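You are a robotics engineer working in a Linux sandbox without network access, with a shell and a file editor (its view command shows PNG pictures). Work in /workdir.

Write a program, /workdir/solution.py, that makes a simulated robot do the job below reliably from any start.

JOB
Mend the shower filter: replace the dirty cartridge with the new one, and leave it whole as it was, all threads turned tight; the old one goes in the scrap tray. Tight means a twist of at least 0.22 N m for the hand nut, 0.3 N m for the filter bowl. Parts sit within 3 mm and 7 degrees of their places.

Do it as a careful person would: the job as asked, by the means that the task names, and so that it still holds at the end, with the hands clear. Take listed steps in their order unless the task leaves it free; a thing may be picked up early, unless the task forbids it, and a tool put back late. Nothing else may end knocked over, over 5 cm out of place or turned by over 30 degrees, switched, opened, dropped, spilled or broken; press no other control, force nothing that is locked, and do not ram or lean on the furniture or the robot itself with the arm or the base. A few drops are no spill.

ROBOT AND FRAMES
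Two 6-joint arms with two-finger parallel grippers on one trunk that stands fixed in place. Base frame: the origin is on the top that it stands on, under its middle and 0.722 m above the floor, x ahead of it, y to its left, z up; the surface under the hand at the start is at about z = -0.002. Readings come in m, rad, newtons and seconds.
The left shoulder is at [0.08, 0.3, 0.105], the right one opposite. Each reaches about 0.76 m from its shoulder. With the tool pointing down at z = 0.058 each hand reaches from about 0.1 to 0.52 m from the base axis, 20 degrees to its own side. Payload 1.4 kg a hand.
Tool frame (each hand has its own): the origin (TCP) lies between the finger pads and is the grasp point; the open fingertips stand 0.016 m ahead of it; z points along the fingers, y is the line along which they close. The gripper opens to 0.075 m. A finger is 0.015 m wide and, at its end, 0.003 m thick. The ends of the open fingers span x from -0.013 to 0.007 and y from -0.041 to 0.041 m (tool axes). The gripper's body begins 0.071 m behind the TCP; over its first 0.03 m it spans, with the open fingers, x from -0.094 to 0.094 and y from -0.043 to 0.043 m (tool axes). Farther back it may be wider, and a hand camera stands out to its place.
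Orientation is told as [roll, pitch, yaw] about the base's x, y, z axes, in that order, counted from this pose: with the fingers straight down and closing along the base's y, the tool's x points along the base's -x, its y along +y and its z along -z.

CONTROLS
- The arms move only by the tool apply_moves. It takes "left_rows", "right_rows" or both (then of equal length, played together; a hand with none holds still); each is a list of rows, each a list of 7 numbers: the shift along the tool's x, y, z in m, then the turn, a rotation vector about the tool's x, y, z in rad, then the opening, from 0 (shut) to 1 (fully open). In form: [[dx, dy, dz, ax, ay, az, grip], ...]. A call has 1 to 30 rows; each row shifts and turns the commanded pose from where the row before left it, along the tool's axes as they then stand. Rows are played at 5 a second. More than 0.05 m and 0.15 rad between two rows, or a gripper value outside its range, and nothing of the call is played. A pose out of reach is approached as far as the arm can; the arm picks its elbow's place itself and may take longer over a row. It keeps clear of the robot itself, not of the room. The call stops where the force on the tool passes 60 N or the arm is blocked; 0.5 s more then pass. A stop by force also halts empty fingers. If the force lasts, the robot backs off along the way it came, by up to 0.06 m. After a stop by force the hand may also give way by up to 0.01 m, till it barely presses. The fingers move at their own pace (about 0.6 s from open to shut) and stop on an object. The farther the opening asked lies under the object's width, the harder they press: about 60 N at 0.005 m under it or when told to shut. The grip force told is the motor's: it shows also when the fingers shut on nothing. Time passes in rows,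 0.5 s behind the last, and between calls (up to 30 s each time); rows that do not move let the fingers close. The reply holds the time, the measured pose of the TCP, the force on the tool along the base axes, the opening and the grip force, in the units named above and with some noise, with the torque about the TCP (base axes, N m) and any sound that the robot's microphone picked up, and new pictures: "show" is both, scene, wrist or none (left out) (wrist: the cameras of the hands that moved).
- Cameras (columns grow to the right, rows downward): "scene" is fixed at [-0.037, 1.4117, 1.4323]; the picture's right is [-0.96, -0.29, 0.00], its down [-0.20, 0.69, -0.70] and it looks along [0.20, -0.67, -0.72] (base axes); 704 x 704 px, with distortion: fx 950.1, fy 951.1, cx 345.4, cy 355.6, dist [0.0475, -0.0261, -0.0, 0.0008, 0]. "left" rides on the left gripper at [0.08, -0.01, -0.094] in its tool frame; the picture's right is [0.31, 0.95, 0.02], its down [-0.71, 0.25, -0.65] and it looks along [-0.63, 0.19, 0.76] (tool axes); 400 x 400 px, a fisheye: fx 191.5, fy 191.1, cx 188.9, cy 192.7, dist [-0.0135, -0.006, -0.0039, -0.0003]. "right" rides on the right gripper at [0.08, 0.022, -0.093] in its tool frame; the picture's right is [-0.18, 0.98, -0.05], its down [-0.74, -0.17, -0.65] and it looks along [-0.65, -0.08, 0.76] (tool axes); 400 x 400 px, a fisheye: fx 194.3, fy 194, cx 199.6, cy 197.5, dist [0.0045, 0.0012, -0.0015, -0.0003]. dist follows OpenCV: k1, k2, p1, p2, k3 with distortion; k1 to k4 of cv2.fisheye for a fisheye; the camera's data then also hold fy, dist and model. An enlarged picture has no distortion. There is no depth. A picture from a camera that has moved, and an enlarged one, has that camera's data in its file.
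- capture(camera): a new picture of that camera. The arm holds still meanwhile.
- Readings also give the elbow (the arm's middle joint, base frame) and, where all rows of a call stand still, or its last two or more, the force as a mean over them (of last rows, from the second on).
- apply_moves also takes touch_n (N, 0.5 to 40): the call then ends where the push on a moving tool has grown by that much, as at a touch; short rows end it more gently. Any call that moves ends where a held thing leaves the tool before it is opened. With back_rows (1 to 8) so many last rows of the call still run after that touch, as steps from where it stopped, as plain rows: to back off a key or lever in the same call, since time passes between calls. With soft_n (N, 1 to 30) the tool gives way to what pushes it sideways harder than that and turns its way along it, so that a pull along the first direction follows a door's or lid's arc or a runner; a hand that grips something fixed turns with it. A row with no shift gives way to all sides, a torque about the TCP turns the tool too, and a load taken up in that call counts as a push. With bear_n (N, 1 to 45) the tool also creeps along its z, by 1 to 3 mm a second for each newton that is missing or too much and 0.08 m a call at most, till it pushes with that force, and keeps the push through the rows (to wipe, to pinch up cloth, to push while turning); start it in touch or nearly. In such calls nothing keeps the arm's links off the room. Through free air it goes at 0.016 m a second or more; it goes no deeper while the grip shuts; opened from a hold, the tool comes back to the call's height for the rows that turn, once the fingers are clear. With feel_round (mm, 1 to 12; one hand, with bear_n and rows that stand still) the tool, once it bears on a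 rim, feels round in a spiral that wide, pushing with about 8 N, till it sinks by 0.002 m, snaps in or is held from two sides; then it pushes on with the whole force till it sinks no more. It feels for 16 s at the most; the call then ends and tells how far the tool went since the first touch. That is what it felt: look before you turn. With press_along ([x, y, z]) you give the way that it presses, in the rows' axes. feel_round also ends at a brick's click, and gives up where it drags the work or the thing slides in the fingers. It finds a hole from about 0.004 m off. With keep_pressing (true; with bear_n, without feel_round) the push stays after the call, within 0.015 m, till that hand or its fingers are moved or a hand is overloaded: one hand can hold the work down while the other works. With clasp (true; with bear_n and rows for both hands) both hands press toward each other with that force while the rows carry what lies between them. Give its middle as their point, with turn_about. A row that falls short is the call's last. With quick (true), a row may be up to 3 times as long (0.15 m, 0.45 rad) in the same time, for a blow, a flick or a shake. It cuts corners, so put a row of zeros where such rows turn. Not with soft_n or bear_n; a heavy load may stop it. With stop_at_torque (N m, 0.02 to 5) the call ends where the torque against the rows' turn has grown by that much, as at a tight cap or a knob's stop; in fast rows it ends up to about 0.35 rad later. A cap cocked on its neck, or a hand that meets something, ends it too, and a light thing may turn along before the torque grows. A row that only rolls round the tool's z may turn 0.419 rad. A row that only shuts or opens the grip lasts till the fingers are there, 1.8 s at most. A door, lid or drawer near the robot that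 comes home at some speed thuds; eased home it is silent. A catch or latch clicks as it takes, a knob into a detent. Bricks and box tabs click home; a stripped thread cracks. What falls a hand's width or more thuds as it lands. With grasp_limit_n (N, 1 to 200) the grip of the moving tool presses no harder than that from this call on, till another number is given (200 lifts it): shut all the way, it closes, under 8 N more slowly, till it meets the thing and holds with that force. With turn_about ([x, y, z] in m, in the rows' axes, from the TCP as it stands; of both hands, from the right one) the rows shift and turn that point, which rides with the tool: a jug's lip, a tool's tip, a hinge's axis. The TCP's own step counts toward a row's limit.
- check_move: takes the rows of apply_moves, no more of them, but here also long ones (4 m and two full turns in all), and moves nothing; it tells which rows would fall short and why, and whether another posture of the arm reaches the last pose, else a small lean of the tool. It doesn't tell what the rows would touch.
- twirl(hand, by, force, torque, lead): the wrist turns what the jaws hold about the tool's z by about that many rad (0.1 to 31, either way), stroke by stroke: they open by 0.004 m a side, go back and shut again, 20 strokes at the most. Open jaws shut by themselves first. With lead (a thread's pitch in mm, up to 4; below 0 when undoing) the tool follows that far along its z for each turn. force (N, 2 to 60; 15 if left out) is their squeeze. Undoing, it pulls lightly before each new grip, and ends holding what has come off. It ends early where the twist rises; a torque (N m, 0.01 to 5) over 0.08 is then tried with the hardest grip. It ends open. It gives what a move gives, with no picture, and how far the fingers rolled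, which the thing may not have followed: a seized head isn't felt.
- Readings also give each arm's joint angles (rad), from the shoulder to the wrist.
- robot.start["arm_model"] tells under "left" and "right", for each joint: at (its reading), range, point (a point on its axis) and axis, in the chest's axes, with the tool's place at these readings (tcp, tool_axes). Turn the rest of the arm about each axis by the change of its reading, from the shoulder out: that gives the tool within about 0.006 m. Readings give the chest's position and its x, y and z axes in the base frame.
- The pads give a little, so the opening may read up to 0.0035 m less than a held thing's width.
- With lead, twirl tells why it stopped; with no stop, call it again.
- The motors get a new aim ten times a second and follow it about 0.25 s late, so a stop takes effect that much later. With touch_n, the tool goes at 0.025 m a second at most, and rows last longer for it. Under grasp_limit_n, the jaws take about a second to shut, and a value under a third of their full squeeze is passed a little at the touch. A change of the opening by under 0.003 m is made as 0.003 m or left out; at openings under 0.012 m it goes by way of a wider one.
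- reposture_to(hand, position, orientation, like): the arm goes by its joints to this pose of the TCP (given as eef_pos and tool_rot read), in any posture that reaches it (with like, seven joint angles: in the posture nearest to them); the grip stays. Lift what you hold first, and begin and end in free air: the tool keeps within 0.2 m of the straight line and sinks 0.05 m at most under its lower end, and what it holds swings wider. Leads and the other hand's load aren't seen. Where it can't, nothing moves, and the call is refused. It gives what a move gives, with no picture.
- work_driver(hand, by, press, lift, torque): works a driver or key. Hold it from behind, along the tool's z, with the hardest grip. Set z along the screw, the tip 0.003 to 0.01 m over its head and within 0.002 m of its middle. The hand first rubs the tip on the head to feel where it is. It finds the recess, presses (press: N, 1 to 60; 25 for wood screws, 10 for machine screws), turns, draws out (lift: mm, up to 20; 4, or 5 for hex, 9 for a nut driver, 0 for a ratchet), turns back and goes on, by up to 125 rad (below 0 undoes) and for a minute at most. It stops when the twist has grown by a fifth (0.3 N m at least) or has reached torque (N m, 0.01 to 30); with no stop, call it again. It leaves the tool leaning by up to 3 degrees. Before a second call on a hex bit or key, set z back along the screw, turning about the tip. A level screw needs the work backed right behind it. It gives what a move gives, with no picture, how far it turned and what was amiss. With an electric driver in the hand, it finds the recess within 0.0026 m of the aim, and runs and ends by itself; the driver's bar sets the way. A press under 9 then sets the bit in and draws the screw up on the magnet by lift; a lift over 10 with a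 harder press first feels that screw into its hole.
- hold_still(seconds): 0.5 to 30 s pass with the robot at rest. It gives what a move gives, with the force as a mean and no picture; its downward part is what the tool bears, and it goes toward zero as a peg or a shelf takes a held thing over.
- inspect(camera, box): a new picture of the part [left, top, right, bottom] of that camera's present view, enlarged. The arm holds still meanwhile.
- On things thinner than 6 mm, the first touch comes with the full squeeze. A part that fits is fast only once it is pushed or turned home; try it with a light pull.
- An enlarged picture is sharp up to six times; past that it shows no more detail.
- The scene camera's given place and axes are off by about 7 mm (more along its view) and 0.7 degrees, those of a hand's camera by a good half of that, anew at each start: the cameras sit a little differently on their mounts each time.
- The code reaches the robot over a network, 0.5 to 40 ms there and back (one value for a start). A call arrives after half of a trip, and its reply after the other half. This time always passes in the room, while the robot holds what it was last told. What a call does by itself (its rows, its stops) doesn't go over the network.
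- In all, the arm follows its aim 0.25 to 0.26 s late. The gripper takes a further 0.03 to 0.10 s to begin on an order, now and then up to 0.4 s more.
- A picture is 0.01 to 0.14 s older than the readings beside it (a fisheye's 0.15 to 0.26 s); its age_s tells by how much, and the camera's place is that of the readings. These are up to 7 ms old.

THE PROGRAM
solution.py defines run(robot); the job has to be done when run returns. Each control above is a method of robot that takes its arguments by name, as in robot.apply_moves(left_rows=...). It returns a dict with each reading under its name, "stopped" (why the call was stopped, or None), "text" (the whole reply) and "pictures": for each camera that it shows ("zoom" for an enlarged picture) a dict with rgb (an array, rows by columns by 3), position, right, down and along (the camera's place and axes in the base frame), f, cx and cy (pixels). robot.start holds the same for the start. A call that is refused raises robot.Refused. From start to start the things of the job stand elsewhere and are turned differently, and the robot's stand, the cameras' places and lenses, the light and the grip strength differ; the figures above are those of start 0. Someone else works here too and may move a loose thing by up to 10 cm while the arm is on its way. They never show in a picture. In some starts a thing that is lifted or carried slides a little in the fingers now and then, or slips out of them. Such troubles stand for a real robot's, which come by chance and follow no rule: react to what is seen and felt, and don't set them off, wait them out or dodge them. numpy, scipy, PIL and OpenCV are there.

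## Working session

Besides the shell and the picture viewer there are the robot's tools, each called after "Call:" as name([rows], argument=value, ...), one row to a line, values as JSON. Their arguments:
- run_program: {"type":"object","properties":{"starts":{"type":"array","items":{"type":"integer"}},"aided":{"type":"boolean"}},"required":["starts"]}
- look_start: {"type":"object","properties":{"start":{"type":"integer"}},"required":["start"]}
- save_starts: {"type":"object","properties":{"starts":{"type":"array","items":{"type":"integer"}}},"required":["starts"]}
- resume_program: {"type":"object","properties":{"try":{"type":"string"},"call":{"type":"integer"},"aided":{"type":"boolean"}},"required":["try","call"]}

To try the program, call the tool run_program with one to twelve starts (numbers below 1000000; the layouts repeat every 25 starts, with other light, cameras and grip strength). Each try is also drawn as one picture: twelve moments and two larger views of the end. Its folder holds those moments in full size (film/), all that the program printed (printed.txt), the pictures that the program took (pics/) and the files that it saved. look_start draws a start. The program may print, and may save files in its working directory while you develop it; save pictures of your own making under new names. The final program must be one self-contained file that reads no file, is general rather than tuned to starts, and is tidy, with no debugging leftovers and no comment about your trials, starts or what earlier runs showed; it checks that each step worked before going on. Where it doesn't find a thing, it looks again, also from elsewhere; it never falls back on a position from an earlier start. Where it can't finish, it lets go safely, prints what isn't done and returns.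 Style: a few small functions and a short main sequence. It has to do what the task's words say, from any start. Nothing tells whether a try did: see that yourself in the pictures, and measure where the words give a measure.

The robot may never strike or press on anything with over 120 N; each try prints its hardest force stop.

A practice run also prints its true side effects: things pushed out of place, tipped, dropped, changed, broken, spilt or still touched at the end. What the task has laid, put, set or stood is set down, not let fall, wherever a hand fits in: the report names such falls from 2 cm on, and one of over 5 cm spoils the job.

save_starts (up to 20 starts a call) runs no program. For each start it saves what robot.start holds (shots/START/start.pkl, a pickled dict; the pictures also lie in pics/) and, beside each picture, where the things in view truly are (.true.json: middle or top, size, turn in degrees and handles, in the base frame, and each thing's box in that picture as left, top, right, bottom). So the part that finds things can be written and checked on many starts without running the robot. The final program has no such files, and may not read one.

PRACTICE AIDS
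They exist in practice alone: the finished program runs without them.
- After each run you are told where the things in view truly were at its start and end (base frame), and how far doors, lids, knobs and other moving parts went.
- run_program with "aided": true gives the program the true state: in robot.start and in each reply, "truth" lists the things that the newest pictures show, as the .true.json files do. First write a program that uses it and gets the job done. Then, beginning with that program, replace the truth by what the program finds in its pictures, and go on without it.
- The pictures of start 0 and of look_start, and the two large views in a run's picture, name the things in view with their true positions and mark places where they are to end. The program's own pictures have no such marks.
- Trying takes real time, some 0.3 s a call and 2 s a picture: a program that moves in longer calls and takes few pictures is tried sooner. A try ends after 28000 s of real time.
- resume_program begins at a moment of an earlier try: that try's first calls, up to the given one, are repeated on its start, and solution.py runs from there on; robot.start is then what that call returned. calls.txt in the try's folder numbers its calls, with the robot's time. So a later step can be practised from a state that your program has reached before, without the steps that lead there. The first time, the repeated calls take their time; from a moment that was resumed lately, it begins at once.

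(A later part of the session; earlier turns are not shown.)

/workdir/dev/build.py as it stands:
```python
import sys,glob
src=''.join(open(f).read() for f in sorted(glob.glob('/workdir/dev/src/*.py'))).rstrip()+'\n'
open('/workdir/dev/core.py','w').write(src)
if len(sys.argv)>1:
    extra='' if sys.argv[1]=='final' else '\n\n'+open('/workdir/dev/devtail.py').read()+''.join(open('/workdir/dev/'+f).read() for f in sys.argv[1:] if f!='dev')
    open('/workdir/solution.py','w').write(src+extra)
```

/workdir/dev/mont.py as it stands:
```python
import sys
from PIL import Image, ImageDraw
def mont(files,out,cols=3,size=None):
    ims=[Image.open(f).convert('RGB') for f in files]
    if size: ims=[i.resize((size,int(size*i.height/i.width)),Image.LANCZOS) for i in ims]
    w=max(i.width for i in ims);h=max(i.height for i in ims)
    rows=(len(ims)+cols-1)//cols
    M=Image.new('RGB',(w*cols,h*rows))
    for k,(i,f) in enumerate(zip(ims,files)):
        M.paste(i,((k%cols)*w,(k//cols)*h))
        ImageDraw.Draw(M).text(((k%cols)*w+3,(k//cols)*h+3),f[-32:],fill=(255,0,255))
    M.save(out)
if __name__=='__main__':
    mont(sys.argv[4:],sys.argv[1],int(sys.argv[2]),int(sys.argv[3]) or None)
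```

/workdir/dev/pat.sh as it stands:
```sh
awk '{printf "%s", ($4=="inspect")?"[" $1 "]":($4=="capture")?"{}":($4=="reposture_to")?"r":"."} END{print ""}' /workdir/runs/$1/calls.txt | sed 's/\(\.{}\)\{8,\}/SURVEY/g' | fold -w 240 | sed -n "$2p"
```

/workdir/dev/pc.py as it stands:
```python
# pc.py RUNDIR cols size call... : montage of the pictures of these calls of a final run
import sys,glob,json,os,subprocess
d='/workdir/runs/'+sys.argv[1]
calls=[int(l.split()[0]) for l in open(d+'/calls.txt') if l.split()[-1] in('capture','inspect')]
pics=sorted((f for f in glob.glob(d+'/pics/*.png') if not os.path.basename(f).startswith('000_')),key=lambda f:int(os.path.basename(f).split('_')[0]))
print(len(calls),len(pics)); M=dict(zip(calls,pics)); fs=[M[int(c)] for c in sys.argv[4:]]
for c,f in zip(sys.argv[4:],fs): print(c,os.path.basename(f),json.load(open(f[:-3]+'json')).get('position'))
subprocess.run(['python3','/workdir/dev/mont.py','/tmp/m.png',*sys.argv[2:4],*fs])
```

Call:
resume_program(try="029_start127", call=150)

```text
start 127: the program ran to its end; ended at 501 s after 176 calls; force stops 0; side effects: none; picture: runs/048_start127/film.png
truly, at the start (base frame, m): new cartridge middle [0.316, -0.184, 0.019], turned 1.0 degrees; spacer disc middle [0.261, 0.341, 0.085], turned -81.0 degrees; carbon block middle [0.261, 0.341, 0.105], turned -82.0 degrees; filter bowl middle [0.262, 0.341, 0.104], turned 175.0 degrees; dirty cartridge middle [0.261, 0.341, 0.062], turned -81.0 degrees; scrap tray top [0.333, 0.206, 0.014], turned -178.0 degrees; scrap tray middle [0.333, 0.206, 0.021], turned -178.0 degrees; filter head middle [0.262, 0.341, 0.07], turned -82.0 degrees; service board middle [0.273, 0.262, 0.007], turned -82.0 degrees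; cedar block middle [0.51, 0.38, 0.009], turned 71.0 degrees; teal t-shirt middle [0.536, 0.203, 0.03], its own corners (two of the hem, then the upper outer ends) [[0.612, 0.223, 0.0], [0.555, 0.198, 0.0], [0.501, 0.29, -0.001], [0.61, 0.142, -0.001]], the middle of its top edge [0.453, 0.227, 0.004], 20% lying open; blue dish middle [0.608, -0.23, 0.007], turned 93.0 degrees; folded yellow t-shirt middle [0.599, -0.051, 0.035], turned 99.0 degrees; folded red t-shirt middle [0.587, -0.045, 0.014], turned 97.0 degrees; linen tray middle [0.592, -0.049, 0.005], turned 98.0 degrees; filter leaflet middle [0.467, 0.655, 0.131], turned -82.0 degrees
truly, at the end (base frame, m): new cartridge middle [0.316, -0.184, 0.019], turned 1.0 degrees; spacer disc middle [0.261, 0.341, 0.085], turned -81.0 degrees; carbon block middle [0.261, 0.341, 0.105], turned -81.0 degrees; hand nut middle [0.262, 0.341, 0.127], turned -82.0 degrees; filter bowl middle [0.274, 0.607, 0.069], turned -34.0 degrees; dirty cartridge middle [0.261, 0.341, 0.062], turned -81.0 degrees; scrap tray top [0.333, 0.206, 0.014], turned -178.0 degrees; filter leaflet middle [0.467, 0.655, 0.131], turned -82.0 degrees; filter head middle [0.262, 0.341, 0.07], turned -82.0 degrees; cedar block middle [0.51, 0.38, 0.009], turned 71.0 degrees; service board middle [0.273, 0.263, 0.007], turned -82.0 degrees; scrap tray middle [0.333, 0.206, 0.021], turned -178.0 degrees
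```

```bash
cd /workdir/dev; d=$(ls -d ../runs/*_start127 | tail -1); echo $d; sed -n '/emulated/,$p' $d/out.txt | grep -E ">|best|comes_off|emul|Fail" | cut -c1-80 | head -20; python3 build.py final; cp ../solution.py final_v6.py; awk 'length>120' ../solution.py
```

```text
../runs/048_start127
Trying again, as emulated slip.
    o=DROPS.pop(); arm.move(moved(arm.aim,(0,o,0))); part=arm.held; arm.held=Non
<run_path>.Failed: emulated slip
236 t383 > recover
239 t387 > put_aside filter bowl
239 t387 > locate filter bowl
248    fit best1 filter bowl 0.53 at [261.9 334.4 106.9] d [-0.2 -0.   3.8] tilt
248 t400 > pick_up left filter bowl [0.275 0.603 0.007] [0.275 0.603 0.057]
256    comes_off sw-0.00 z 161.9 lag [ 0.2 -0.   4.9 -1.4] w 33.3 Tz -0.01 
257  < comes_off left filter bowl 0.0 False z 161.7 lag [ 1.9  0.3 -0.6  0.5] w 
293    comes_off sw1.15 z 165.3 lag [ 0.1 -0.3  0.9 -1.9] w 33.7 Tz -0.01 
293  < comes_off left filter bowl 0.0 True z 165.3 lag [ 0.1 -0.3  0.9 -1.9] w 3
296 t475 > set_down left [0.275 0.603 0.007]
```

Call:
run_program(starts=[550,554,555,557,558,559,562,563,566,568,569,572])

```text
start 550: the program ran to its end; ended at 1975 s after 1316 calls; force stops 0; side effects: none; picture: runs/049_start550/film.png
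truly, at the start (base frame, m): new cartridge middle [0.187, -0.254, 0.017], turned -18.0 degrees; spacer disc middle [0.327, 0.22, 0.08], turned -100.0 degrees; carbon block middle [0.327, 0.22, 0.099], turned -100.0 degrees; hand nut middle [0.328, 0.22, 0.119], turned -101.0 degrees; filter bowl middle [0.328, 0.22, 0.098], turned 89.0 degrees; dirty cartridge middle [0.327, 0.22, 0.058], turned -100.0 degrees; scrap tray top [0.336, 0.013, 0.013], turned 37.0 degrees; filter head middle [0.328, 0.22, 0.066], turned -101.0 degrees; folded yellow t-shirt middle [0.521, -0.239, 0.034], turned 81.0 degrees; blue dish middle [0.43, -0.41, 0.006], turned 72.0 degrees; folded red t-shirt middle [0.512, -0.23, 0.013], turned 78.0 degrees; linen tray middle [0.515, -0.235, 0.004], turned 79.0 degrees; cedar block middle [0.527, 0.19, 0.009], turned 69.0 degrees; service board middle [0.313, 0.148, 0.007], turned -101.0 degrees; filter leaflet middle [0.617, 0.476, 0.13], turned -105.0 degrees; scrap tray middle [0.336, 0.013, 0.019], turned 37.0 degrees
truly, at the end (base frame, m): new cartridge middle [0.326, 0.221, 0.058], turned -77.0 degrees; spacer disc middle [0.326, 0.222, 0.08], turned -158.0 degrees; carbon block middle [0.327, 0.221, 0.099], turned -96.0 degrees; filter bowl middle [0.327, 0.221, 0.097], turned -84.0 degrees; dirty cartridge middle [0.336, 0.015, 0.03], turned -129.0 degrees; scrap tray top [0.336, 0.013, 0.013], turned 37.0 degrees; blue dish middle [0.43, -0.41, 0.006], turned 72.0 degrees; filter head middle [0.327, 0.221, 0.066], turned -103.0 degrees
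Trying again, as the spacer disc sticks on the rod.
The filter is mended and the dirty cartridge is in the scrap tray.

start 554: the program ran to its end; ended at 2154 s after 1407 calls; force stops 0; side effects: none; picture: runs/049_start554/film.png
truly, at the start (base frame, m): new cartridge middle [0.181, -0.208, 0.017], turned 121.0 degrees; spacer disc middle [0.337, 0.244, 0.075], turned -101.0 degrees; carbon block middle [0.338, 0.244, 0.094], turned -102.0 degrees; filter bowl middle [0.337, 0.244, 0.092], turned -101.0 degrees; dirty cartridge middle [0.337, 0.244, 0.053], turned -101.0 degrees; scrap tray top [0.374, 0.106, 0.007], turned -99.0 degrees; filter head middle [0.337, 0.244, 0.061], turned -101.0 degrees; folded yellow t-shirt middle [0.526, -0.233, 0.029], turned 80.0 degrees; blue dish middle [0.459, -0.412, 0.002], turned 78.0 degrees; folded red t-shirt middle [0.517, -0.224, 0.007], turned 77.0 degrees; linen tray middle [0.52, -0.228, -0.001], turned 79.0 degrees; service board middle [0.321, 0.17, 0.001], turned -101.0 degrees; scrap tray middle [0.374, 0.106, 0.014], turned -99.0 degrees; cedar block middle [0.588, 0.202, 0.003], turned 113.0 degrees; filter leaflet middle [0.622, 0.483, 0.125], turned -101.0 degrees; teal t-shirt middle [0.55, 0.028, 0.025], its own corners (two of the hem, then the upper outer ends) [[0.628, 0.022, -0.006], [0.566, 0.017, -0.006], [0.545, 0.122, -0.006], [0.6, -0.054, -0.006]], the middle of its top edge [0.479, 0.078, -0.001], 20% lying open
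truly, at the end (base frame, m): new cartridge middle [0.336, 0.244, 0.053], turned 148.0 degrees; spacer disc middle [0.335, 0.244, 0.075], turned -133.0 degrees; carbon block middle [0.336, 0.244, 0.094], turned -101.0 degrees; filter bowl middle [0.336, 0.244, 0.092], turned -18.0 degrees; dirty cartridge middle [0.373, 0.108, 0.025], turned -75.0 degrees; scrap tray top [0.374, 0.107, 0.007], turned -99.0 degrees; blue dish middle [0.459, -0.412, 0.002], turned 78.0 degrees; filter head middle [0.336, 0.244, 0.061], turned -102.0 degrees
Trying again, as the left arm was stopped in row 6 (left hand): the held thing left the tool.
The filter is mended and the dirty cartridge is in the scrap tray.

start 555: the program ran to its end; ended at 2158 s after 1463 calls; force stops 0; side effects: none; picture: runs/049_start555/film.png
truly, at the start (base frame, m): new cartridge middle [0.156, -0.115, 0.019], turned 71.0 degrees; spacer disc middle [0.36, 0.169, 0.085], turned -101.0 degrees; carbon block middle [0.36, 0.169, 0.105], turned -101.0 degrees; filter bowl middle [0.36, 0.169, 0.105], turned -105.0 degrees; dirty cartridge middle [0.36, 0.169, 0.062], turned -101.0 degrees; scrap tray top [0.4, -0.001, 0.015], turned -98.0 degrees; filter head middle [0.36, 0.169, 0.07], turned -101.0 degrees; folded yellow t-shirt middle [0.551, -0.31, 0.035], turned 80.0 degrees; folded red t-shirt middle [0.542, -0.301, 0.014], turned 77.0 degrees; linen tray middle [0.545, -0.306, 0.005], turned 79.0 degrees; cedar block middle [0.544, 0.158, 0.022], turned 82.0 degrees; blue dish middle [0.482, -0.471, 0.008], turned 79.0 degrees; service board middle [0.345, 0.093, 0.008], turned -101.0 degrees; filter leaflet middle [0.666, 0.398, 0.131], turned -102.0 degrees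; scrap tray middle [0.4, -0.001, 0.022], turned -98.0 degrees; teal t-shirt middle [0.574, -0.049, 0.031], its own corners (two of the hem, then the upper outer ends) [[0.652, -0.055, 0.0], [0.59, -0.06, 0.0], [0.569, 0.044, 0.0], [0.624, -0.131, 0.0]], the middle of its top edge [0.503, 0.001, 0.005], 20% lying open
truly, at the end (base frame, m): new cartridge middle [0.36, 0.169, 0.062], turned 7.0 degrees; spacer disc middle [0.36, 0.168, 0.085], turned -124.0 degrees; carbon block middle [0.361, 0.169, 0.105], turned -80.0 degrees; hand nut middle [0.36, 0.169, 0.126], turned -49.0 degrees; filter bowl middle [0.36, 0.169, 0.103], turned -77.0 degrees; dirty cartridge middle [0.4, -0.001, 0.033], turned -112.0 degrees; scrap tray top [0.4, -0.001, 0.015], turned -98.0 degrees; blue dish middle [0.482, -0.471, 0.008], turned 79.0 degrees
Trying again, as the left arm was stopped in row 8 (left hand): the held thing left the tool.
Trying again, as the left arm was stopped in row 10 (left hand): the held thing left the tool.
Trying again, as the fingers missed the new cartridge.
The filter is mended and the dirty cartridge is in the scrap tray.

start 557: the program ran to its end; ended at 1888 s after 1225 calls; force stops 0; side effects: none; picture: runs/049_start557/film.png
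truly, at the start (base frame, m): new cartridge middle [0.208, -0.228, 0.024], turned -79.0 degrees; spacer disc middle [0.333, 0.208, 0.078], turned -104.0 degrees; carbon block middle [0.333, 0.208, 0.097], turned -104.0 degrees; filter bowl middle [0.333, 0.208, 0.096], turned 167.0 degrees; dirty cartridge middle [0.333, 0.208, 0.056], turned -104.0 degrees; scrap tray top [0.33, 0.073, 0.01], turned 75.0 degrees; folded yellow t-shirt middle [0.505, -0.276, 0.036], turned 78.0 degrees; filter head middle [0.333, 0.208, 0.063], turned -104.0 degrees; folded red t-shirt middle [0.495, -0.266, 0.013], turned 75.0 degrees; linen tray middle [0.498, -0.271, 0.0], turned 76.0 degrees; blue dish middle [0.407, -0.427, 0.004], turned 77.0 degrees; service board middle [0.316, 0.135, 0.003], turned -104.0 degrees; scrap tray middle [0.33, 0.073, 0.017], turned 75.0 degrees; cedar block middle [0.562, 0.135, 0.005], turned 131.0 degrees; filter leaflet middle [0.625, 0.433, 0.127], turned -105.0 degrees; teal t-shirt middle [0.538, -0.016, 0.027], its own corners (two of the hem, then the upper outer ends) [[0.616, -0.025, -0.004], [0.554, -0.028, -0.004], [0.537, 0.078, -0.004], [0.585, -0.099, -0.004]], the middle of its top edge [0.47, 0.037, 0.001], 20% lying open
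truly, at the end (base frame, m): new cartridge middle [0.333, 0.209, 0.056], turned 53.0 degrees; spacer disc middle [0.332, 0.209, 0.078], turned -103.0 degrees; carbon block middle [0.332, 0.209, 0.097], turned -123.0 degrees; hand nut middle [0.333, 0.209, 0.118], turned -125.0 degrees; filter bowl middle [0.333, 0.209, 0.095], turned 14.0 degrees; dirty cartridge middle [0.329, 0.074, 0.028], turned -56.0 degrees; scrap tray top [0.329, 0.073, 0.01], turned 75.0 degrees; blue dish middle [0.407, -0.427, 0.004], turned 77.0 degrees; filter head middle [0.333, 0.209, 0.063], turned -105.0 degrees
The filter is mended and the dirty cartridge is in the scrap tray.

start 558: the program ran to its end; ended at 2123 s after 1490 calls; force stops 0; side effects: none; picture: runs/049_start558/film.png
truly, at the start (base frame, m): new cartridge middle [0.243, -0.299, 0.02], turned -102.0 degrees; spacer disc middle [0.346, 0.126, 0.074], turned -104.0 degrees; carbon block middle [0.346, 0.126, 0.093], turned -104.0 degrees; hand nut middle [0.346, 0.126, 0.114], turned -104.0 degrees; filter bowl middle [0.346, 0.126, 0.092], turned 97.0 degrees; dirty cartridge middle [0.346, 0.126, 0.052], turned -104.0 degrees; scrap tray top [0.411, -0.014, 0.006], turned 174.0 degrees; folded yellow t-shirt middle [0.516, -0.359, 0.026], turned 78.0 degrees; folded red t-shirt middle [0.507, -0.349, 0.005], turned 75.0 degrees; linen tray middle [0.51, -0.355, -0.004], turned 76.0 degrees; filter head middle [0.346, 0.126, 0.06], turned -104.0 degrees; filter leaflet middle [0.654, 0.346, 0.123], turned -104.0 degrees; blue dish middle [0.414, -0.524, -0.001], turned 72.0 degrees; teal t-shirt middle [0.551, -0.1, 0.023], its own corners (two of the hem, then the upper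 outer ends) [[0.628, -0.109, -0.008], [0.566, -0.112, -0.008], [0.55, -0.006, -0.008], [0.597, -0.183, -0.008]], the middle of its top edge [0.482, -0.046, -0.003], 20% lying open; service board middle [0.328, 0.052, 0.0], turned -104.0 degrees; scrap tray middle [0.411, -0.014, 0.013], turned 174.0 degrees
truly, at the end (base frame, m): new cartridge middle [0.346, 0.126, 0.052], turned -157.0 degrees; spacer disc middle [0.346, 0.126, 0.074], turned -103.0 degrees; carbon block middle [0.345, 0.126, 0.093], turned -113.0 degrees; filter bowl middle [0.346, 0.126, 0.091], turned -8.0 degrees; dirty cartridge middle [0.411, -0.016, 0.024], turned -122.0 degrees; scrap tray top [0.41, -0.014, 0.006], turned 174.0 degrees; blue dish middle [0.414, -0.524, -0.001], turned 72.0 degrees; folded yellow t-shirt middle [0.516, -0.359, 0.026], turned 78.0 degrees; folded red t-shirt middle [0.507, -0.349, 0.005], turned 75.0 degrees; linen tray middle [0.51, -0.355, -0.004], turned 76.0 degrees
The filter is mended and the dirty cartridge is in the scrap tray.

start 559: the program ran to its end; ended at 1902 s after 1247 calls; force stops 0; side effects: none; picture: runs/049_start559/film.png
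truly, at the start (base frame, m): new cartridge middle [0.228, -0.2, 0.024], turned -71.0 degrees; spacer disc middle [0.344, 0.223, 0.084], turned -96.0 degrees; carbon block middle [0.341, 0.224, 0.103], turned -97.0 degrees; filter bowl middle [0.342, 0.224, 0.102], turned 64.0 degrees; dirty cartridge middle [0.347, 0.223, 0.062], turned -102.0 degrees; scrap tray top [0.368, 0.067, 0.01], turned -3.0 degrees; filter head middle [0.347, 0.223, 0.069], turned -97.0 degrees; blue dish middle [0.437, -0.388, 0.004], turned 88.0 degrees; folded yellow t-shirt middle [0.539, -0.231, 0.031], turned 83.0 degrees; cedar block middle [0.515, 0.235, 0.006], turned 102.0 degrees; folded red t-shirt middle [0.529, -0.222, 0.01], turned 81.0 degrees; linen tray middle [0.532, -0.227, 0.001], turned 82.0 degrees; service board middle [0.311, 0.152, 0.004], turned -98.0 degrees; scrap tray middle [0.368, 0.067, 0.017], turned -3.0 degrees; filter leaflet middle [0.613, 0.482, 0.128], turned -96.0 degrees; teal t-shirt middle [0.548, 0.03, 0.027], its own corners (two of the hem, then the upper outer ends) [[0.626, 0.029, -0.003], [0.564, 0.02, -0.004], [0.537, 0.124, -0.004], [0.602, -0.048, -0.004]], the middle of its top edge [0.474, 0.077, 0.001], 20% lying open
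truly, at the end (base frame, m): new cartridge middle [0.321, 0.227, 0.056], turned 32.0 degrees; spacer disc middle [0.32, 0.228, 0.079], turned -147.0 degrees; carbon block middle [0.321, 0.228, 0.098], turned -88.0 degrees; filter bowl middle [0.321, 0.228, 0.096], turned -121.0 degrees; dirty cartridge middle [0.368, 0.067, 0.028], turned -124.0 degrees; scrap tray top [0.368, 0.067, 0.01], turned -3.0 degrees; blue dish middle [0.437, -0.388, 0.004], turned 88.0 degrees; filter head middle [0.321, 0.228, 0.064], turned -99.0 degrees
The filter is mended and the dirty cartridge is in the scrap tray.

start 562: the program ran to its end; ended at 1887 s after 1246 calls; force stops 0; side effects: none; picture: runs/049_start562/film.png
truly, at the start (base frame, m): new cartridge middle [0.304, -0.242, 0.024], turned 19.0 degrees; spacer disc middle [0.338, 0.207, 0.081], turned -97.0 degrees; carbon block middle [0.338, 0.207, 0.101], turned -97.0 degrees; filter bowl middle [0.338, 0.207, 0.099], turned -97.0 degrees; dirty cartridge middle [0.338, 0.207, 0.057], turned -97.0 degrees; scrap tray top [0.386, 0.019, 0.009], turned 83.0 degrees; filter head middle [0.338, 0.207, 0.065], turned -97.0 degrees; folded yellow t-shirt middle [0.563, -0.258, 0.029], turned 84.0 degrees; folded red t-shirt middle [0.553, -0.25, 0.008], turned 82.0 degrees; linen tray middle [0.557, -0.255, -0.001], turned 83.0 degrees; service board middle [0.328, 0.128, 0.002], turned -97.0 degrees; blue dish middle [0.517, -0.436, 0.002], turned 91.0 degrees; filter leaflet middle [0.619, 0.464, 0.126], turned -97.0 degrees; cedar block middle [0.639, 0.194, 0.011], turned -58.0 degrees; scrap tray middle [0.386, 0.019, 0.017], turned 83.0 degrees; teal t-shirt middle [0.567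, 0.003, 0.025], its own corners (two of the hem, then the upper outer ends) [[0.645, 0.003, -0.005], [0.584, -0.007, -0.006], [0.555, 0.096, -0.006], [0.623, -0.074, -0.006]], the middle of its top edge [0.493, 0.048, -0.001], 20% lying open
truly, at the end (base frame, m): new cartridge middle [0.337, 0.207, 0.057], turned 104.0 degrees; spacer disc middle [0.337, 0.207, 0.081], turned -131.0 degrees; carbon block middle [0.337, 0.207, 0.101], turned -79.0 degrees; filter bowl middle [0.338, 0.207, 0.099], turned -21.0 degrees; dirty cartridge middle [0.382, 0.02, 0.028], turned -119.0 degrees; scrap tray top [0.385, 0.019, 0.009], turned 83.0 degrees; filter head middle [0.338, 0.207, 0.065], turned -98.0 degrees; blue dish middle [0.517, -0.436, 0.002], turned 91.0 degrees
The filter is mended and the dirty cartridge is in the scrap tray.

start 563: the program ran to its end; ended at 1808 s after 1180 calls; force stops 0; side effects: none; picture: runs/049_start563/film.png
truly, at the start (base frame, m): new cartridge middle [0.299, -0.003, 0.025], turned -15.0 degrees; spacer disc middle [0.363, 0.274, 0.081], turned -100.0 degrees; carbon block middle [0.363, 0.274, 0.1], turned -100.0 degrees; hand nut middle [0.363, 0.274, 0.124], turned -43.0 degrees; filter bowl middle [0.363, 0.274, 0.099], turned -10.0 degrees; dirty cartridge middle [0.363, 0.274, 0.058], turned -100.0 degrees; scrap tray top [0.391, 0.125, 0.011], turned -83.0 degrees; blue dish middle [0.492, -0.365, 0.004], turned 80.0 degrees; folded red t-shirt middle [0.549, -0.19, 0.016], turned 79.0 degrees; folded yellow t-shirt middle [0.571, -0.194, 0.04], turned 83.0 degrees; linen tray middle [0.554, -0.198, 0.001], turned 80.0 degrees; filter head middle [0.363, 0.274, 0.066], turned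 -100.0 degrees; teal t-shirt middle [0.58, 0.059, 0.027], its own corners (two of the hem, then the upper outer ends) [[0.658, 0.054, -0.004], [0.596, 0.048, -0.004], [0.574, 0.152, -0.004], [0.631, -0.022, -0.004]], the middle of its top edge [0.509, 0.108, 0.001], 20% lying open; service board middle [0.349, 0.198, 0.004], turned -100.0 degrees; scrap tray middle [0.391, 0.125, 0.017], turned -83.0 degrees
truly, at the end (base frame, m): new cartridge middle [0.363, 0.274, 0.058], turned 30.0 degrees; spacer disc middle [0.363, 0.273, 0.081], turned -115.0 degrees; carbon block middle [0.363, 0.274, 0.1], turned -160.0 degrees; hand nut middle [0.363, 0.274, 0.122], turned -127.0 degrees; filter bowl middle [0.363, 0.274, 0.098], turned -113.0 degrees; dirty cartridge middle [0.389, 0.125, 0.029], turned -104.0 degrees; scrap tray top [0.391, 0.125, 0.011], turned -83.0 degrees; filter head middle [0.363, 0.274, 0.066], turned -101.0 degrees; blue dish middle [0.492, -0.365, 0.004], turned 80.0 degrees; service board middle [0.349, 0.198, 0.004], turned -100.0 degrees
Trying again, as the left arm was stopped in row 7 (left hand): the held thing left the tool.
The filter is mended and the dirty cartridge is in the scrap tray.

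start 566: the program ran to its end; ended at 2181 s after 1477 calls; force stops 0; side effects: none; picture: runs/049_start566/film.png
truly, at the start (base frame, m): new cartridge middle [0.205, -0.382, 0.024], turned -18.0 degrees; spacer disc middle [0.317, 0.031, 0.077], turned -101.0 degrees; carbon block middle [0.317, 0.031, 0.096], turned -101.0 degrees; hand nut middle [0.317, 0.031, 0.116], turned -101.0 degrees; filter bowl middle [0.317, 0.031, 0.094], turned -6.0 degrees; dirty cartridge middle [0.317, 0.031, 0.055], turned -101.0 degrees; scrap tray top [0.259, -0.272, 0.01], turned -120.0 degrees; scrap tray middle [0.259, -0.272, 0.017], turned -120.0 degrees; teal t-shirt middle [0.534, -0.182, 0.027], its own corners (two of the hem, then the upper outer ends) [[0.612, -0.188, -0.003], [0.55, -0.193, -0.004], [0.528, -0.089, -0.004], [0.584, -0.263, -0.004]], the middle of its top edge [0.462, -0.132, 0.001], 20% lying open; folded yellow t-shirt middle [0.512, -0.443, 0.032], turned 80.0 degrees; folded red t-shirt middle [0.503, -0.434, 0.01], turned 78.0 degrees; linen tray middle [0.506, -0.439, 0.001], turned 79.0 degrees; filter leaflet middle [0.624, 0.271, 0.128], turned -97.0 degrees; filter head middle [0.317, 0.031, 0.063], turned -101.0 degrees; service board middle [0.304, -0.042, 0.004], turned -101.0 degrees; cedar block middle [0.531, 0.012, 0.006], turned 74.0 degrees
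truly, at the end (base frame, m): new cartridge middle [0.317, 0.031, 0.055], turned 19.0 degrees; spacer disc middle [0.316, 0.031, 0.077], turned -103.0 degrees; carbon block middle [0.317, 0.032, 0.096], turned -115.0 degrees; hand nut middle [0.317, 0.031, 0.116], turned 15.0 degrees; filter bowl middle [0.317, 0.031, 0.094], turned -102.0 degrees; dirty cartridge middle [0.258, -0.272, 0.028], turned -74.0 degrees; scrap tray top [0.258, -0.272, 0.01], turned -120.0 degrees; scrap tray middle [0.258, -0.272, 0.017], turned -120.0 degrees; blue dish middle [0.464, -0.611, 0.003], turned 79.0 degrees; folded yellow t-shirt middle [0.512, -0.443, 0.032], turned 80.0 degrees; folded red t-shirt middle [0.503, -0.434, 0.01], turned 78.0 degrees; linen tray middle [0.506, -0.439, 0.001], turned 79.0 degrees
Trying again, as the carbon block sticks on the rod.
The filter is mended and the dirty cartridge is in the scrap tray.

start 568: the program ran to its end; ended at 2058 s after 1347 calls; force stops 0; side effects: none; picture: runs/049_start568/film.png
truly, at the start (base frame, m): 
truly, at the end (base frame, m): new cartridge middle [0.339, -0.127, 0.054], turned 94.0 degrees; spacer disc middle [0.339, -0.127, 0.076], turned -82.0 degrees; carbon block middle [0.338, -0.127, 0.096], turned -79.0 degrees; hand nut middle [0.338, -0.127, 0.117], turned -143.0 degrees; filter bowl middle [0.338, -0.127, 0.094], turned 51.0 degrees; dirty cartridge middle [0.389, -0.394, 0.026], turned -129.0 degrees; scrap tray top [0.391, -0.395, 0.008], turned 19.0 degrees; scrap tray middle [0.391, -0.395, 0.014], turned 19.0 degrees; service board middle [0.349, -0.202, 0.001], turned -82.0 degrees
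Trying again, as the fingers missed the new cartridge.
The filter is mended and the dirty cartridge is in the scrap tray.

start 569: the program ran to its end; ended at 3065 s after 1715 calls; force stops 0; side effects: none; picture: runs/049_start569/film.png
truly, at the start (base frame, m): new cartridge middle [0.238, -0.158, 0.03], turned 60.0 degrees; spacer disc middle [0.273, 0.208, 0.086], turned -91.0 degrees; carbon block middle [0.273, 0.208, 0.106], turned -91.0 degrees; filter bowl middle [0.273, 0.208, 0.105], turned 94.0 degrees; dirty cartridge middle [0.273, 0.208, 0.063], turned -91.0 degrees; scrap tray top [0.312, 0.061, 0.015], turned 103.0 degrees; filter head middle [0.273, 0.208, 0.071], turned -91.0 degrees; folded yellow t-shirt middle [0.547, -0.23, 0.035], turned 90.0 degrees; service board middle [0.272, 0.13, 0.008], turned -91.0 degrees; folded red t-shirt middle [0.536, -0.222, 0.014], turned 88.0 degrees; linen tray middle [0.54, -0.226, 0.005], turned 89.0 degrees; scrap tray middle [0.312, 0.061, 0.022], turned 103.0 degrees; cedar block middle [0.558, 0.212, 0.01], turned 86.0 degrees; blue dish middle [0.561, -0.412, 0.009], turned 90.0 degrees; teal t-shirt middle [0.523, 0.031, 0.031], its own corners (two of the hem, then the upper outer ends) [[0.601, 0.04, 0.001], [0.541, 0.024, 0.001], [0.501, 0.123, 0.0], [0.587, -0.039, 0.0]], the middle of its top edge [0.444, 0.068, 0.005], 20% lying open; filter leaflet middle [0.514, 0.493, 0.132], turned -89.0 degrees
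truly, at the end (base frame, m): new cartridge middle [0.237, -0.157, 0.03], turned 60.0 degrees; spacer disc middle [0.097, 0.607, 0.004], turned 95.0 degrees; carbon block middle [0.344, 0.331, 0.027], turned -86.0 degrees; hand nut middle [0.267, 0.348, 0.017], turned -34.0 degrees; filter bowl middle [0.327, 0.48, 0.071], turned -80.0 degrees; dirty cartridge middle [0.271, 0.21, 0.063], turned -91.0 degrees; scrap tray top [0.312, 0.062, 0.015], turned 103.0 degrees; filter head middle [0.272, 0.21, 0.071], turned -91.0 degrees; filter leaflet middle [0.568, 0.492, 0.132], turned -92.0 degrees
Trying again, as the spacer disc does not stand where it was put.
Trying again, as the fingers missed the spacer disc.
Trying again, as the spacer disc is not to be seen.
Trying again, as the fingers missed the spacer disc.
Trying again, as the fingers missed the spacer disc.
Trying again, as the spacer disc is not to be seen.
The job is not finished: the spacer disc could not be put where it belongs. Still to do: put aside the spacer disc, scrap the dirty cartridge, install the new cartridge, install the spacer disc, install the carbon block, install the hand nut, install the filter bowl, put back the filter.

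start 572: the program ran to its end; ended at 1899 s after 1252 calls; force stops 0; side effects: none; picture: runs/049_start572/film.png
truly, at the start (base frame, m): 
truly, at the end (base frame, m): new cartridge middle [0.281, 0.181, 0.054], turned -168.0 degrees; spacer disc middle [0.28, 0.182, 0.076], turned -144.0 degrees; carbon block middle [0.28, 0.182, 0.095], turned -3.0 degrees; filter bowl middle [0.281, 0.182, 0.093], turned -86.0 degrees; dirty cartridge middle [0.36, 0.051, 0.026], turned -79.0 degrees; scrap tray top [0.355, 0.05, 0.008], turned -175.0 degrees; filter leaflet middle [0.513, 0.465, 0.125], turned -89.0 degrees; filter head middle [0.281, 0.182, 0.061], turned -91.0 degrees; blue dish middle [0.508, -0.425, 0.001], turned 87.0 degrees
The filter is mended and the dirty cartridge is in the scrap tray.
```

```bash
cd /workdir; dev/pat.sh 049_start569 3,6 | tr -d '\n' | sed 's/\.r\[/[/g' | cut -c60-760
```

```text
..[376].[378]........[387].[389]........[398].[400]...........[412].[414]........[423].[425]...........[437].[439]..........[450][453][456]....................[477][480][483][486][489]......[496][499][502]......................[525][528][531][534][537]...[541][544][547]....................[568][571][574][577][580][583][586]..rSURVEY...rSURVEY.[669][672][675].[679][682][685][688][691][694][697][700][703][706]........[717][720][723]..[728][731][734]..rSURVEY...rSURVEY.[817][820][823].[827][830][833][836][839][842]...[848][851][854]...[860][863][866]..[871][874][877]..rSURVEY...rSURVEY.[960][963][966].[970][973][976][979][982][985]...[991][994][997]...[1003][1006][1009]..[1014][1017][1020]..[102
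```

Call:
save_starts(starts=[569])

```text
shots/569: start.pkl, pics/000_scene.true.json, pics/000_right.true.json, pics/000_left.true.json
```

```bash
cd /workdir; python3 dev/pc.py 049_start569 7 150 547 568 571 577 580 586 669 679 688 706 717 827 848 960 | tail -14 | cut -d' ' -f1,3- | tr '\n' ' '; sed -n "547,571p" runs/049_start569/calls.txt | awk 'NR>1{printf "%.1f%s ", $2-p,($4=="apply_moves")?"":substr($4,1,1)} {p=$2} END{print ""}'
```

```text
547 [0.1135, 0.14, 0.1851] 568 [0.1128, 0.1416, 0.1497] 571 [0.1045, 0.0968, 0.1811] 577 [0.1379, 0.1687, 0.1831] 580 [0.1968, 0.1567, 0.2614] 586 [0.1877, 0.2348, 0.2633] 669 [0.4035, 0.4337, 0.2202] 679 [0.4277, -0.4458, 0.1668] 688 [0.4093, -0.1139, 0.1684] 706 [0.3455, -0.0664, 0.1776] 717 [0.4107, -0.1285, 0.1723] 827 [0.4269, -0.4454, 0.1676] 848 [0.3806, 0.0521, 0.2325] 960 [0.404, 0.4331, 0.2198] 1.4 0.7 0.7 0.7 0.9 0.7 0.7 0.7 0.7 0.8 0.7 0.7 0.7 0.7 0.7 0.8 0.7 0.7 1.1 1.0 0.0i 2.5 0.7r 0.0i 
```

View /tmp/m.png

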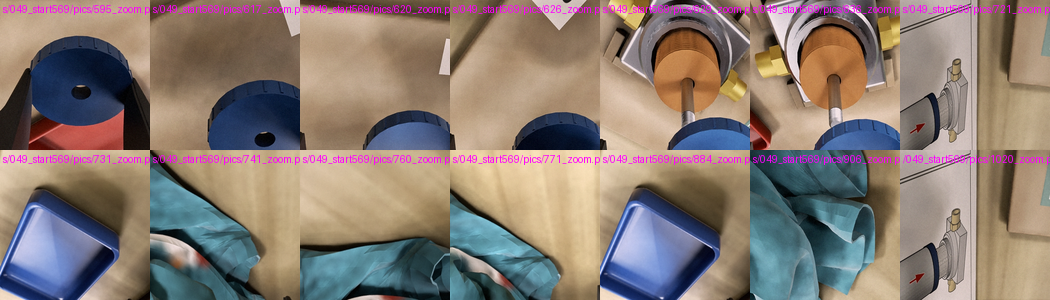

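```bash
cd /workdir; cat > solution.py <<'EOF'
def say(tag, r):
    t = [t for t in r.get("truth", []) if t["name"] == "spacer disc"]
    print(tag, r["left_eef_pos"], r["left_gripper_width"], r["left_ft_force"][2], *[(x["centre"], x["tilt"]) for x in t[:1]])
def run(robot):
    def go(tag, dz, w):
        robot.apply_moves(left_rows=[[0, 0, dz / 2, 0, 0, 0, w / .075]] * (2 if dz else 1), grasp_limit_n=200)
        say(tag, robot.inspect(camera="left", box=[110, 130, 270, 290]))
    say("held", robot.inspect(camera="left", box=[110, 130, 270, 290]))
    w = robot.start["left_gripper_width"] + .016
    go("open", 0, w); go("up", -.03, w); go("wide", 0, .075); go("down", .034, .075); go("up", -.034, .075)
EOF
```

```text
(no output)
```

Call:
resume_program(try="049_start569", call=564, aided=true)

```text
start 569: the program crashed; ended at 820 s after 1 calls; force stops 0; side effects: filter disc is still touched; picture: runs/051_start569/film.png
truly, at the start (base frame, m): new cartridge middle [0.238, -0.158, 0.03], turned 60.0 degrees; spacer disc middle [0.273, 0.208, 0.086], turned -91.0 degrees; carbon block middle [0.273, 0.208, 0.106], turned -91.0 degrees; filter bowl middle [0.273, 0.208, 0.105], turned 94.0 degrees; dirty cartridge middle [0.273, 0.208, 0.063], turned -91.0 degrees; scrap tray top [0.312, 0.061, 0.015], turned 103.0 degrees; filter head middle [0.273, 0.208, 0.071], turned -91.0 degrees; folded yellow t-shirt middle [0.547, -0.23, 0.035], turned 90.0 degrees; service board middle [0.272, 0.13, 0.008], turned -91.0 degrees; folded red t-shirt middle [0.536, -0.222, 0.014], turned 88.0 degrees; linen tray middle [0.54, -0.226, 0.005], turned 89.0 degrees; scrap tray middle [0.312, 0.061, 0.022], turned 103.0 degrees; cedar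 block middle [0.558, 0.212, 0.01], turned 86.0 degrees; blue dish middle [0.561, -0.412, 0.009], turned 90.0 degrees; teal t-shirt middle [0.523, 0.031, 0.031], its own corners (two of the hem, then the upper outer ends) [[0.601, 0.04, 0.001], [0.541, 0.024, 0.001], [0.501, 0.123, 0.0], [0.587, -0.039, 0.0]], the middle of its top edge [0.444, 0.068, 0.005], 20% lying open; filter leaflet middle [0.514, 0.493, 0.132], turned -89.0 degrees
truly, at the end (base frame, m): new cartridge middle [0.237, -0.157, 0.03], turned 60.0 degrees; spacer disc middle [0.194, 0.1, 0.016], turned -101.0 degrees; carbon block middle [0.344, 0.331, 0.027], turned -86.0 degrees; hand nut middle [0.267, 0.348, 0.017], turned -34.0 degrees; filter bowl middle [0.327, 0.48, 0.071], turned -80.0 degrees; dirty cartridge middle [0.271, 0.21, 0.063], turned -91.0 degrees; scrap tray top [0.312, 0.062, 0.015], turned 103.0 degrees; service board middle [0.272, 0.13, 0.008], turned -91.0 degrees; scrap tray middle [0.312, 0.062, 0.022], turned 103.0 degrees; filter head middle [0.272, 0.21, 0.071], turned -91.0 degrees; teal t-shirt middle [0.523, 0.031, 0.031], its own corners (two of the hem, then the upper outer ends) [[0.601, 0.04, 0.001], [0.541, 0.024, 0.001], [0.501, 0.123, 0.0], [0.587, -0.039, 0.0]], the middle of its top edge [0.444, 0.068, 0.005], 20% lying open; cedar block middle [0.558, 0.212, 0.01], turned 86.0 degrees
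Traceback (most recent call last):
  File "solution.py", line 8, in run
    say("held", robot.inspect(camera="left", box=[110, 130, 270, 290]))
    ~~~^^^^^^^^^^^^^^^^^^^^^^^^^^^^^^^^^^^^^^^^^^^^^^^^^^^^^^^^^^^^^^^^
  File "solution.py", line 3, in say
    print(tag, r["left_eef_pos"], r["left_gripper_width"], r["left_ft_force"][2], *[(x["centre"], x["tilt"]) for x in t[:1]])
               ~^^^^^^^^^^^^^^^^
KeyError: 'left_eef_pos'
```

```bash
cd /workdir; cp solution.py dev/probe569.py; cp dev/final_v6.py solution.py; d=$(ls -d runs/*_start569 | tail -1); echo $d; python3 dev/mont.py /tmp/m.png 3 300 $(ls $d/pics/*zoom.png | tail -6)
```

```text
runs/051_start569
```

View /tmp/m.png

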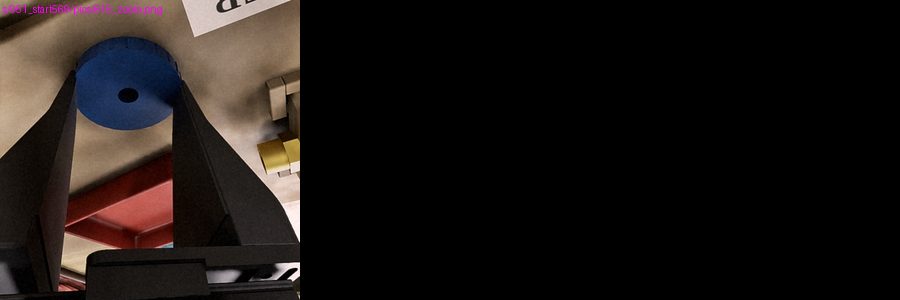

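```bash
cd /workdir; cmp solution.py dev/final_v6.py && echo same; wc solution.py; ls dev/src; cat dev/probe569.py; cat dev/build.py
```

```text
same
 1306  7680 63288 solution.py
a_base.py
b_view.py
c_arm.py
e_fit.py
f_calib.py
g_bench.py
h_find.py
i_hands.py
j_job.py
def say(tag, r):
    t = [t for t in r.get("truth", []) if t["name"] == "spacer disc"]
    print(tag, r["left_eef_pos"], r["left_gripper_width"], r["left_ft_force"][2], *[(x["centre"], x["tilt"]) for x in t[:1]])
def run(robot):
    def go(tag, dz, w):
        robot.apply_moves(left_rows=[[0, 0, dz / 2, 0, 0, 0, w / .075]] * (2 if dz else 1), grasp_limit_n=200)
        say(tag, robot.inspect(camera="left", box=[110, 130, 270, 290]))
    say("held", robot.inspect(camera="left", box=[110, 130, 270, 290]))
    w = robot.start["left_gripper_width"] + .016
    go("open", 0, w); go("up", -.03, w); go("wide", 0, .075); go("down", .034, .075); go("up", -.034, .075)
import sys,glob
src=''.join(open(f).read() for f in sorted(glob.glob('/workdir/dev/src/*.py'))).rstrip()+'\n'
open('/workdir/dev/core.py','w').write(src)
if len(sys.argv)>1:
    extra='' if sys.argv[1]=='final' else '\n\n'+open('/workdir/dev/devtail.py').read()+''.join(open('/workdir/dev/'+f).read() for f in sys.argv[1:] if f!='dev')
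    open('/workdir/solution.py','w').write(src+extra)
```

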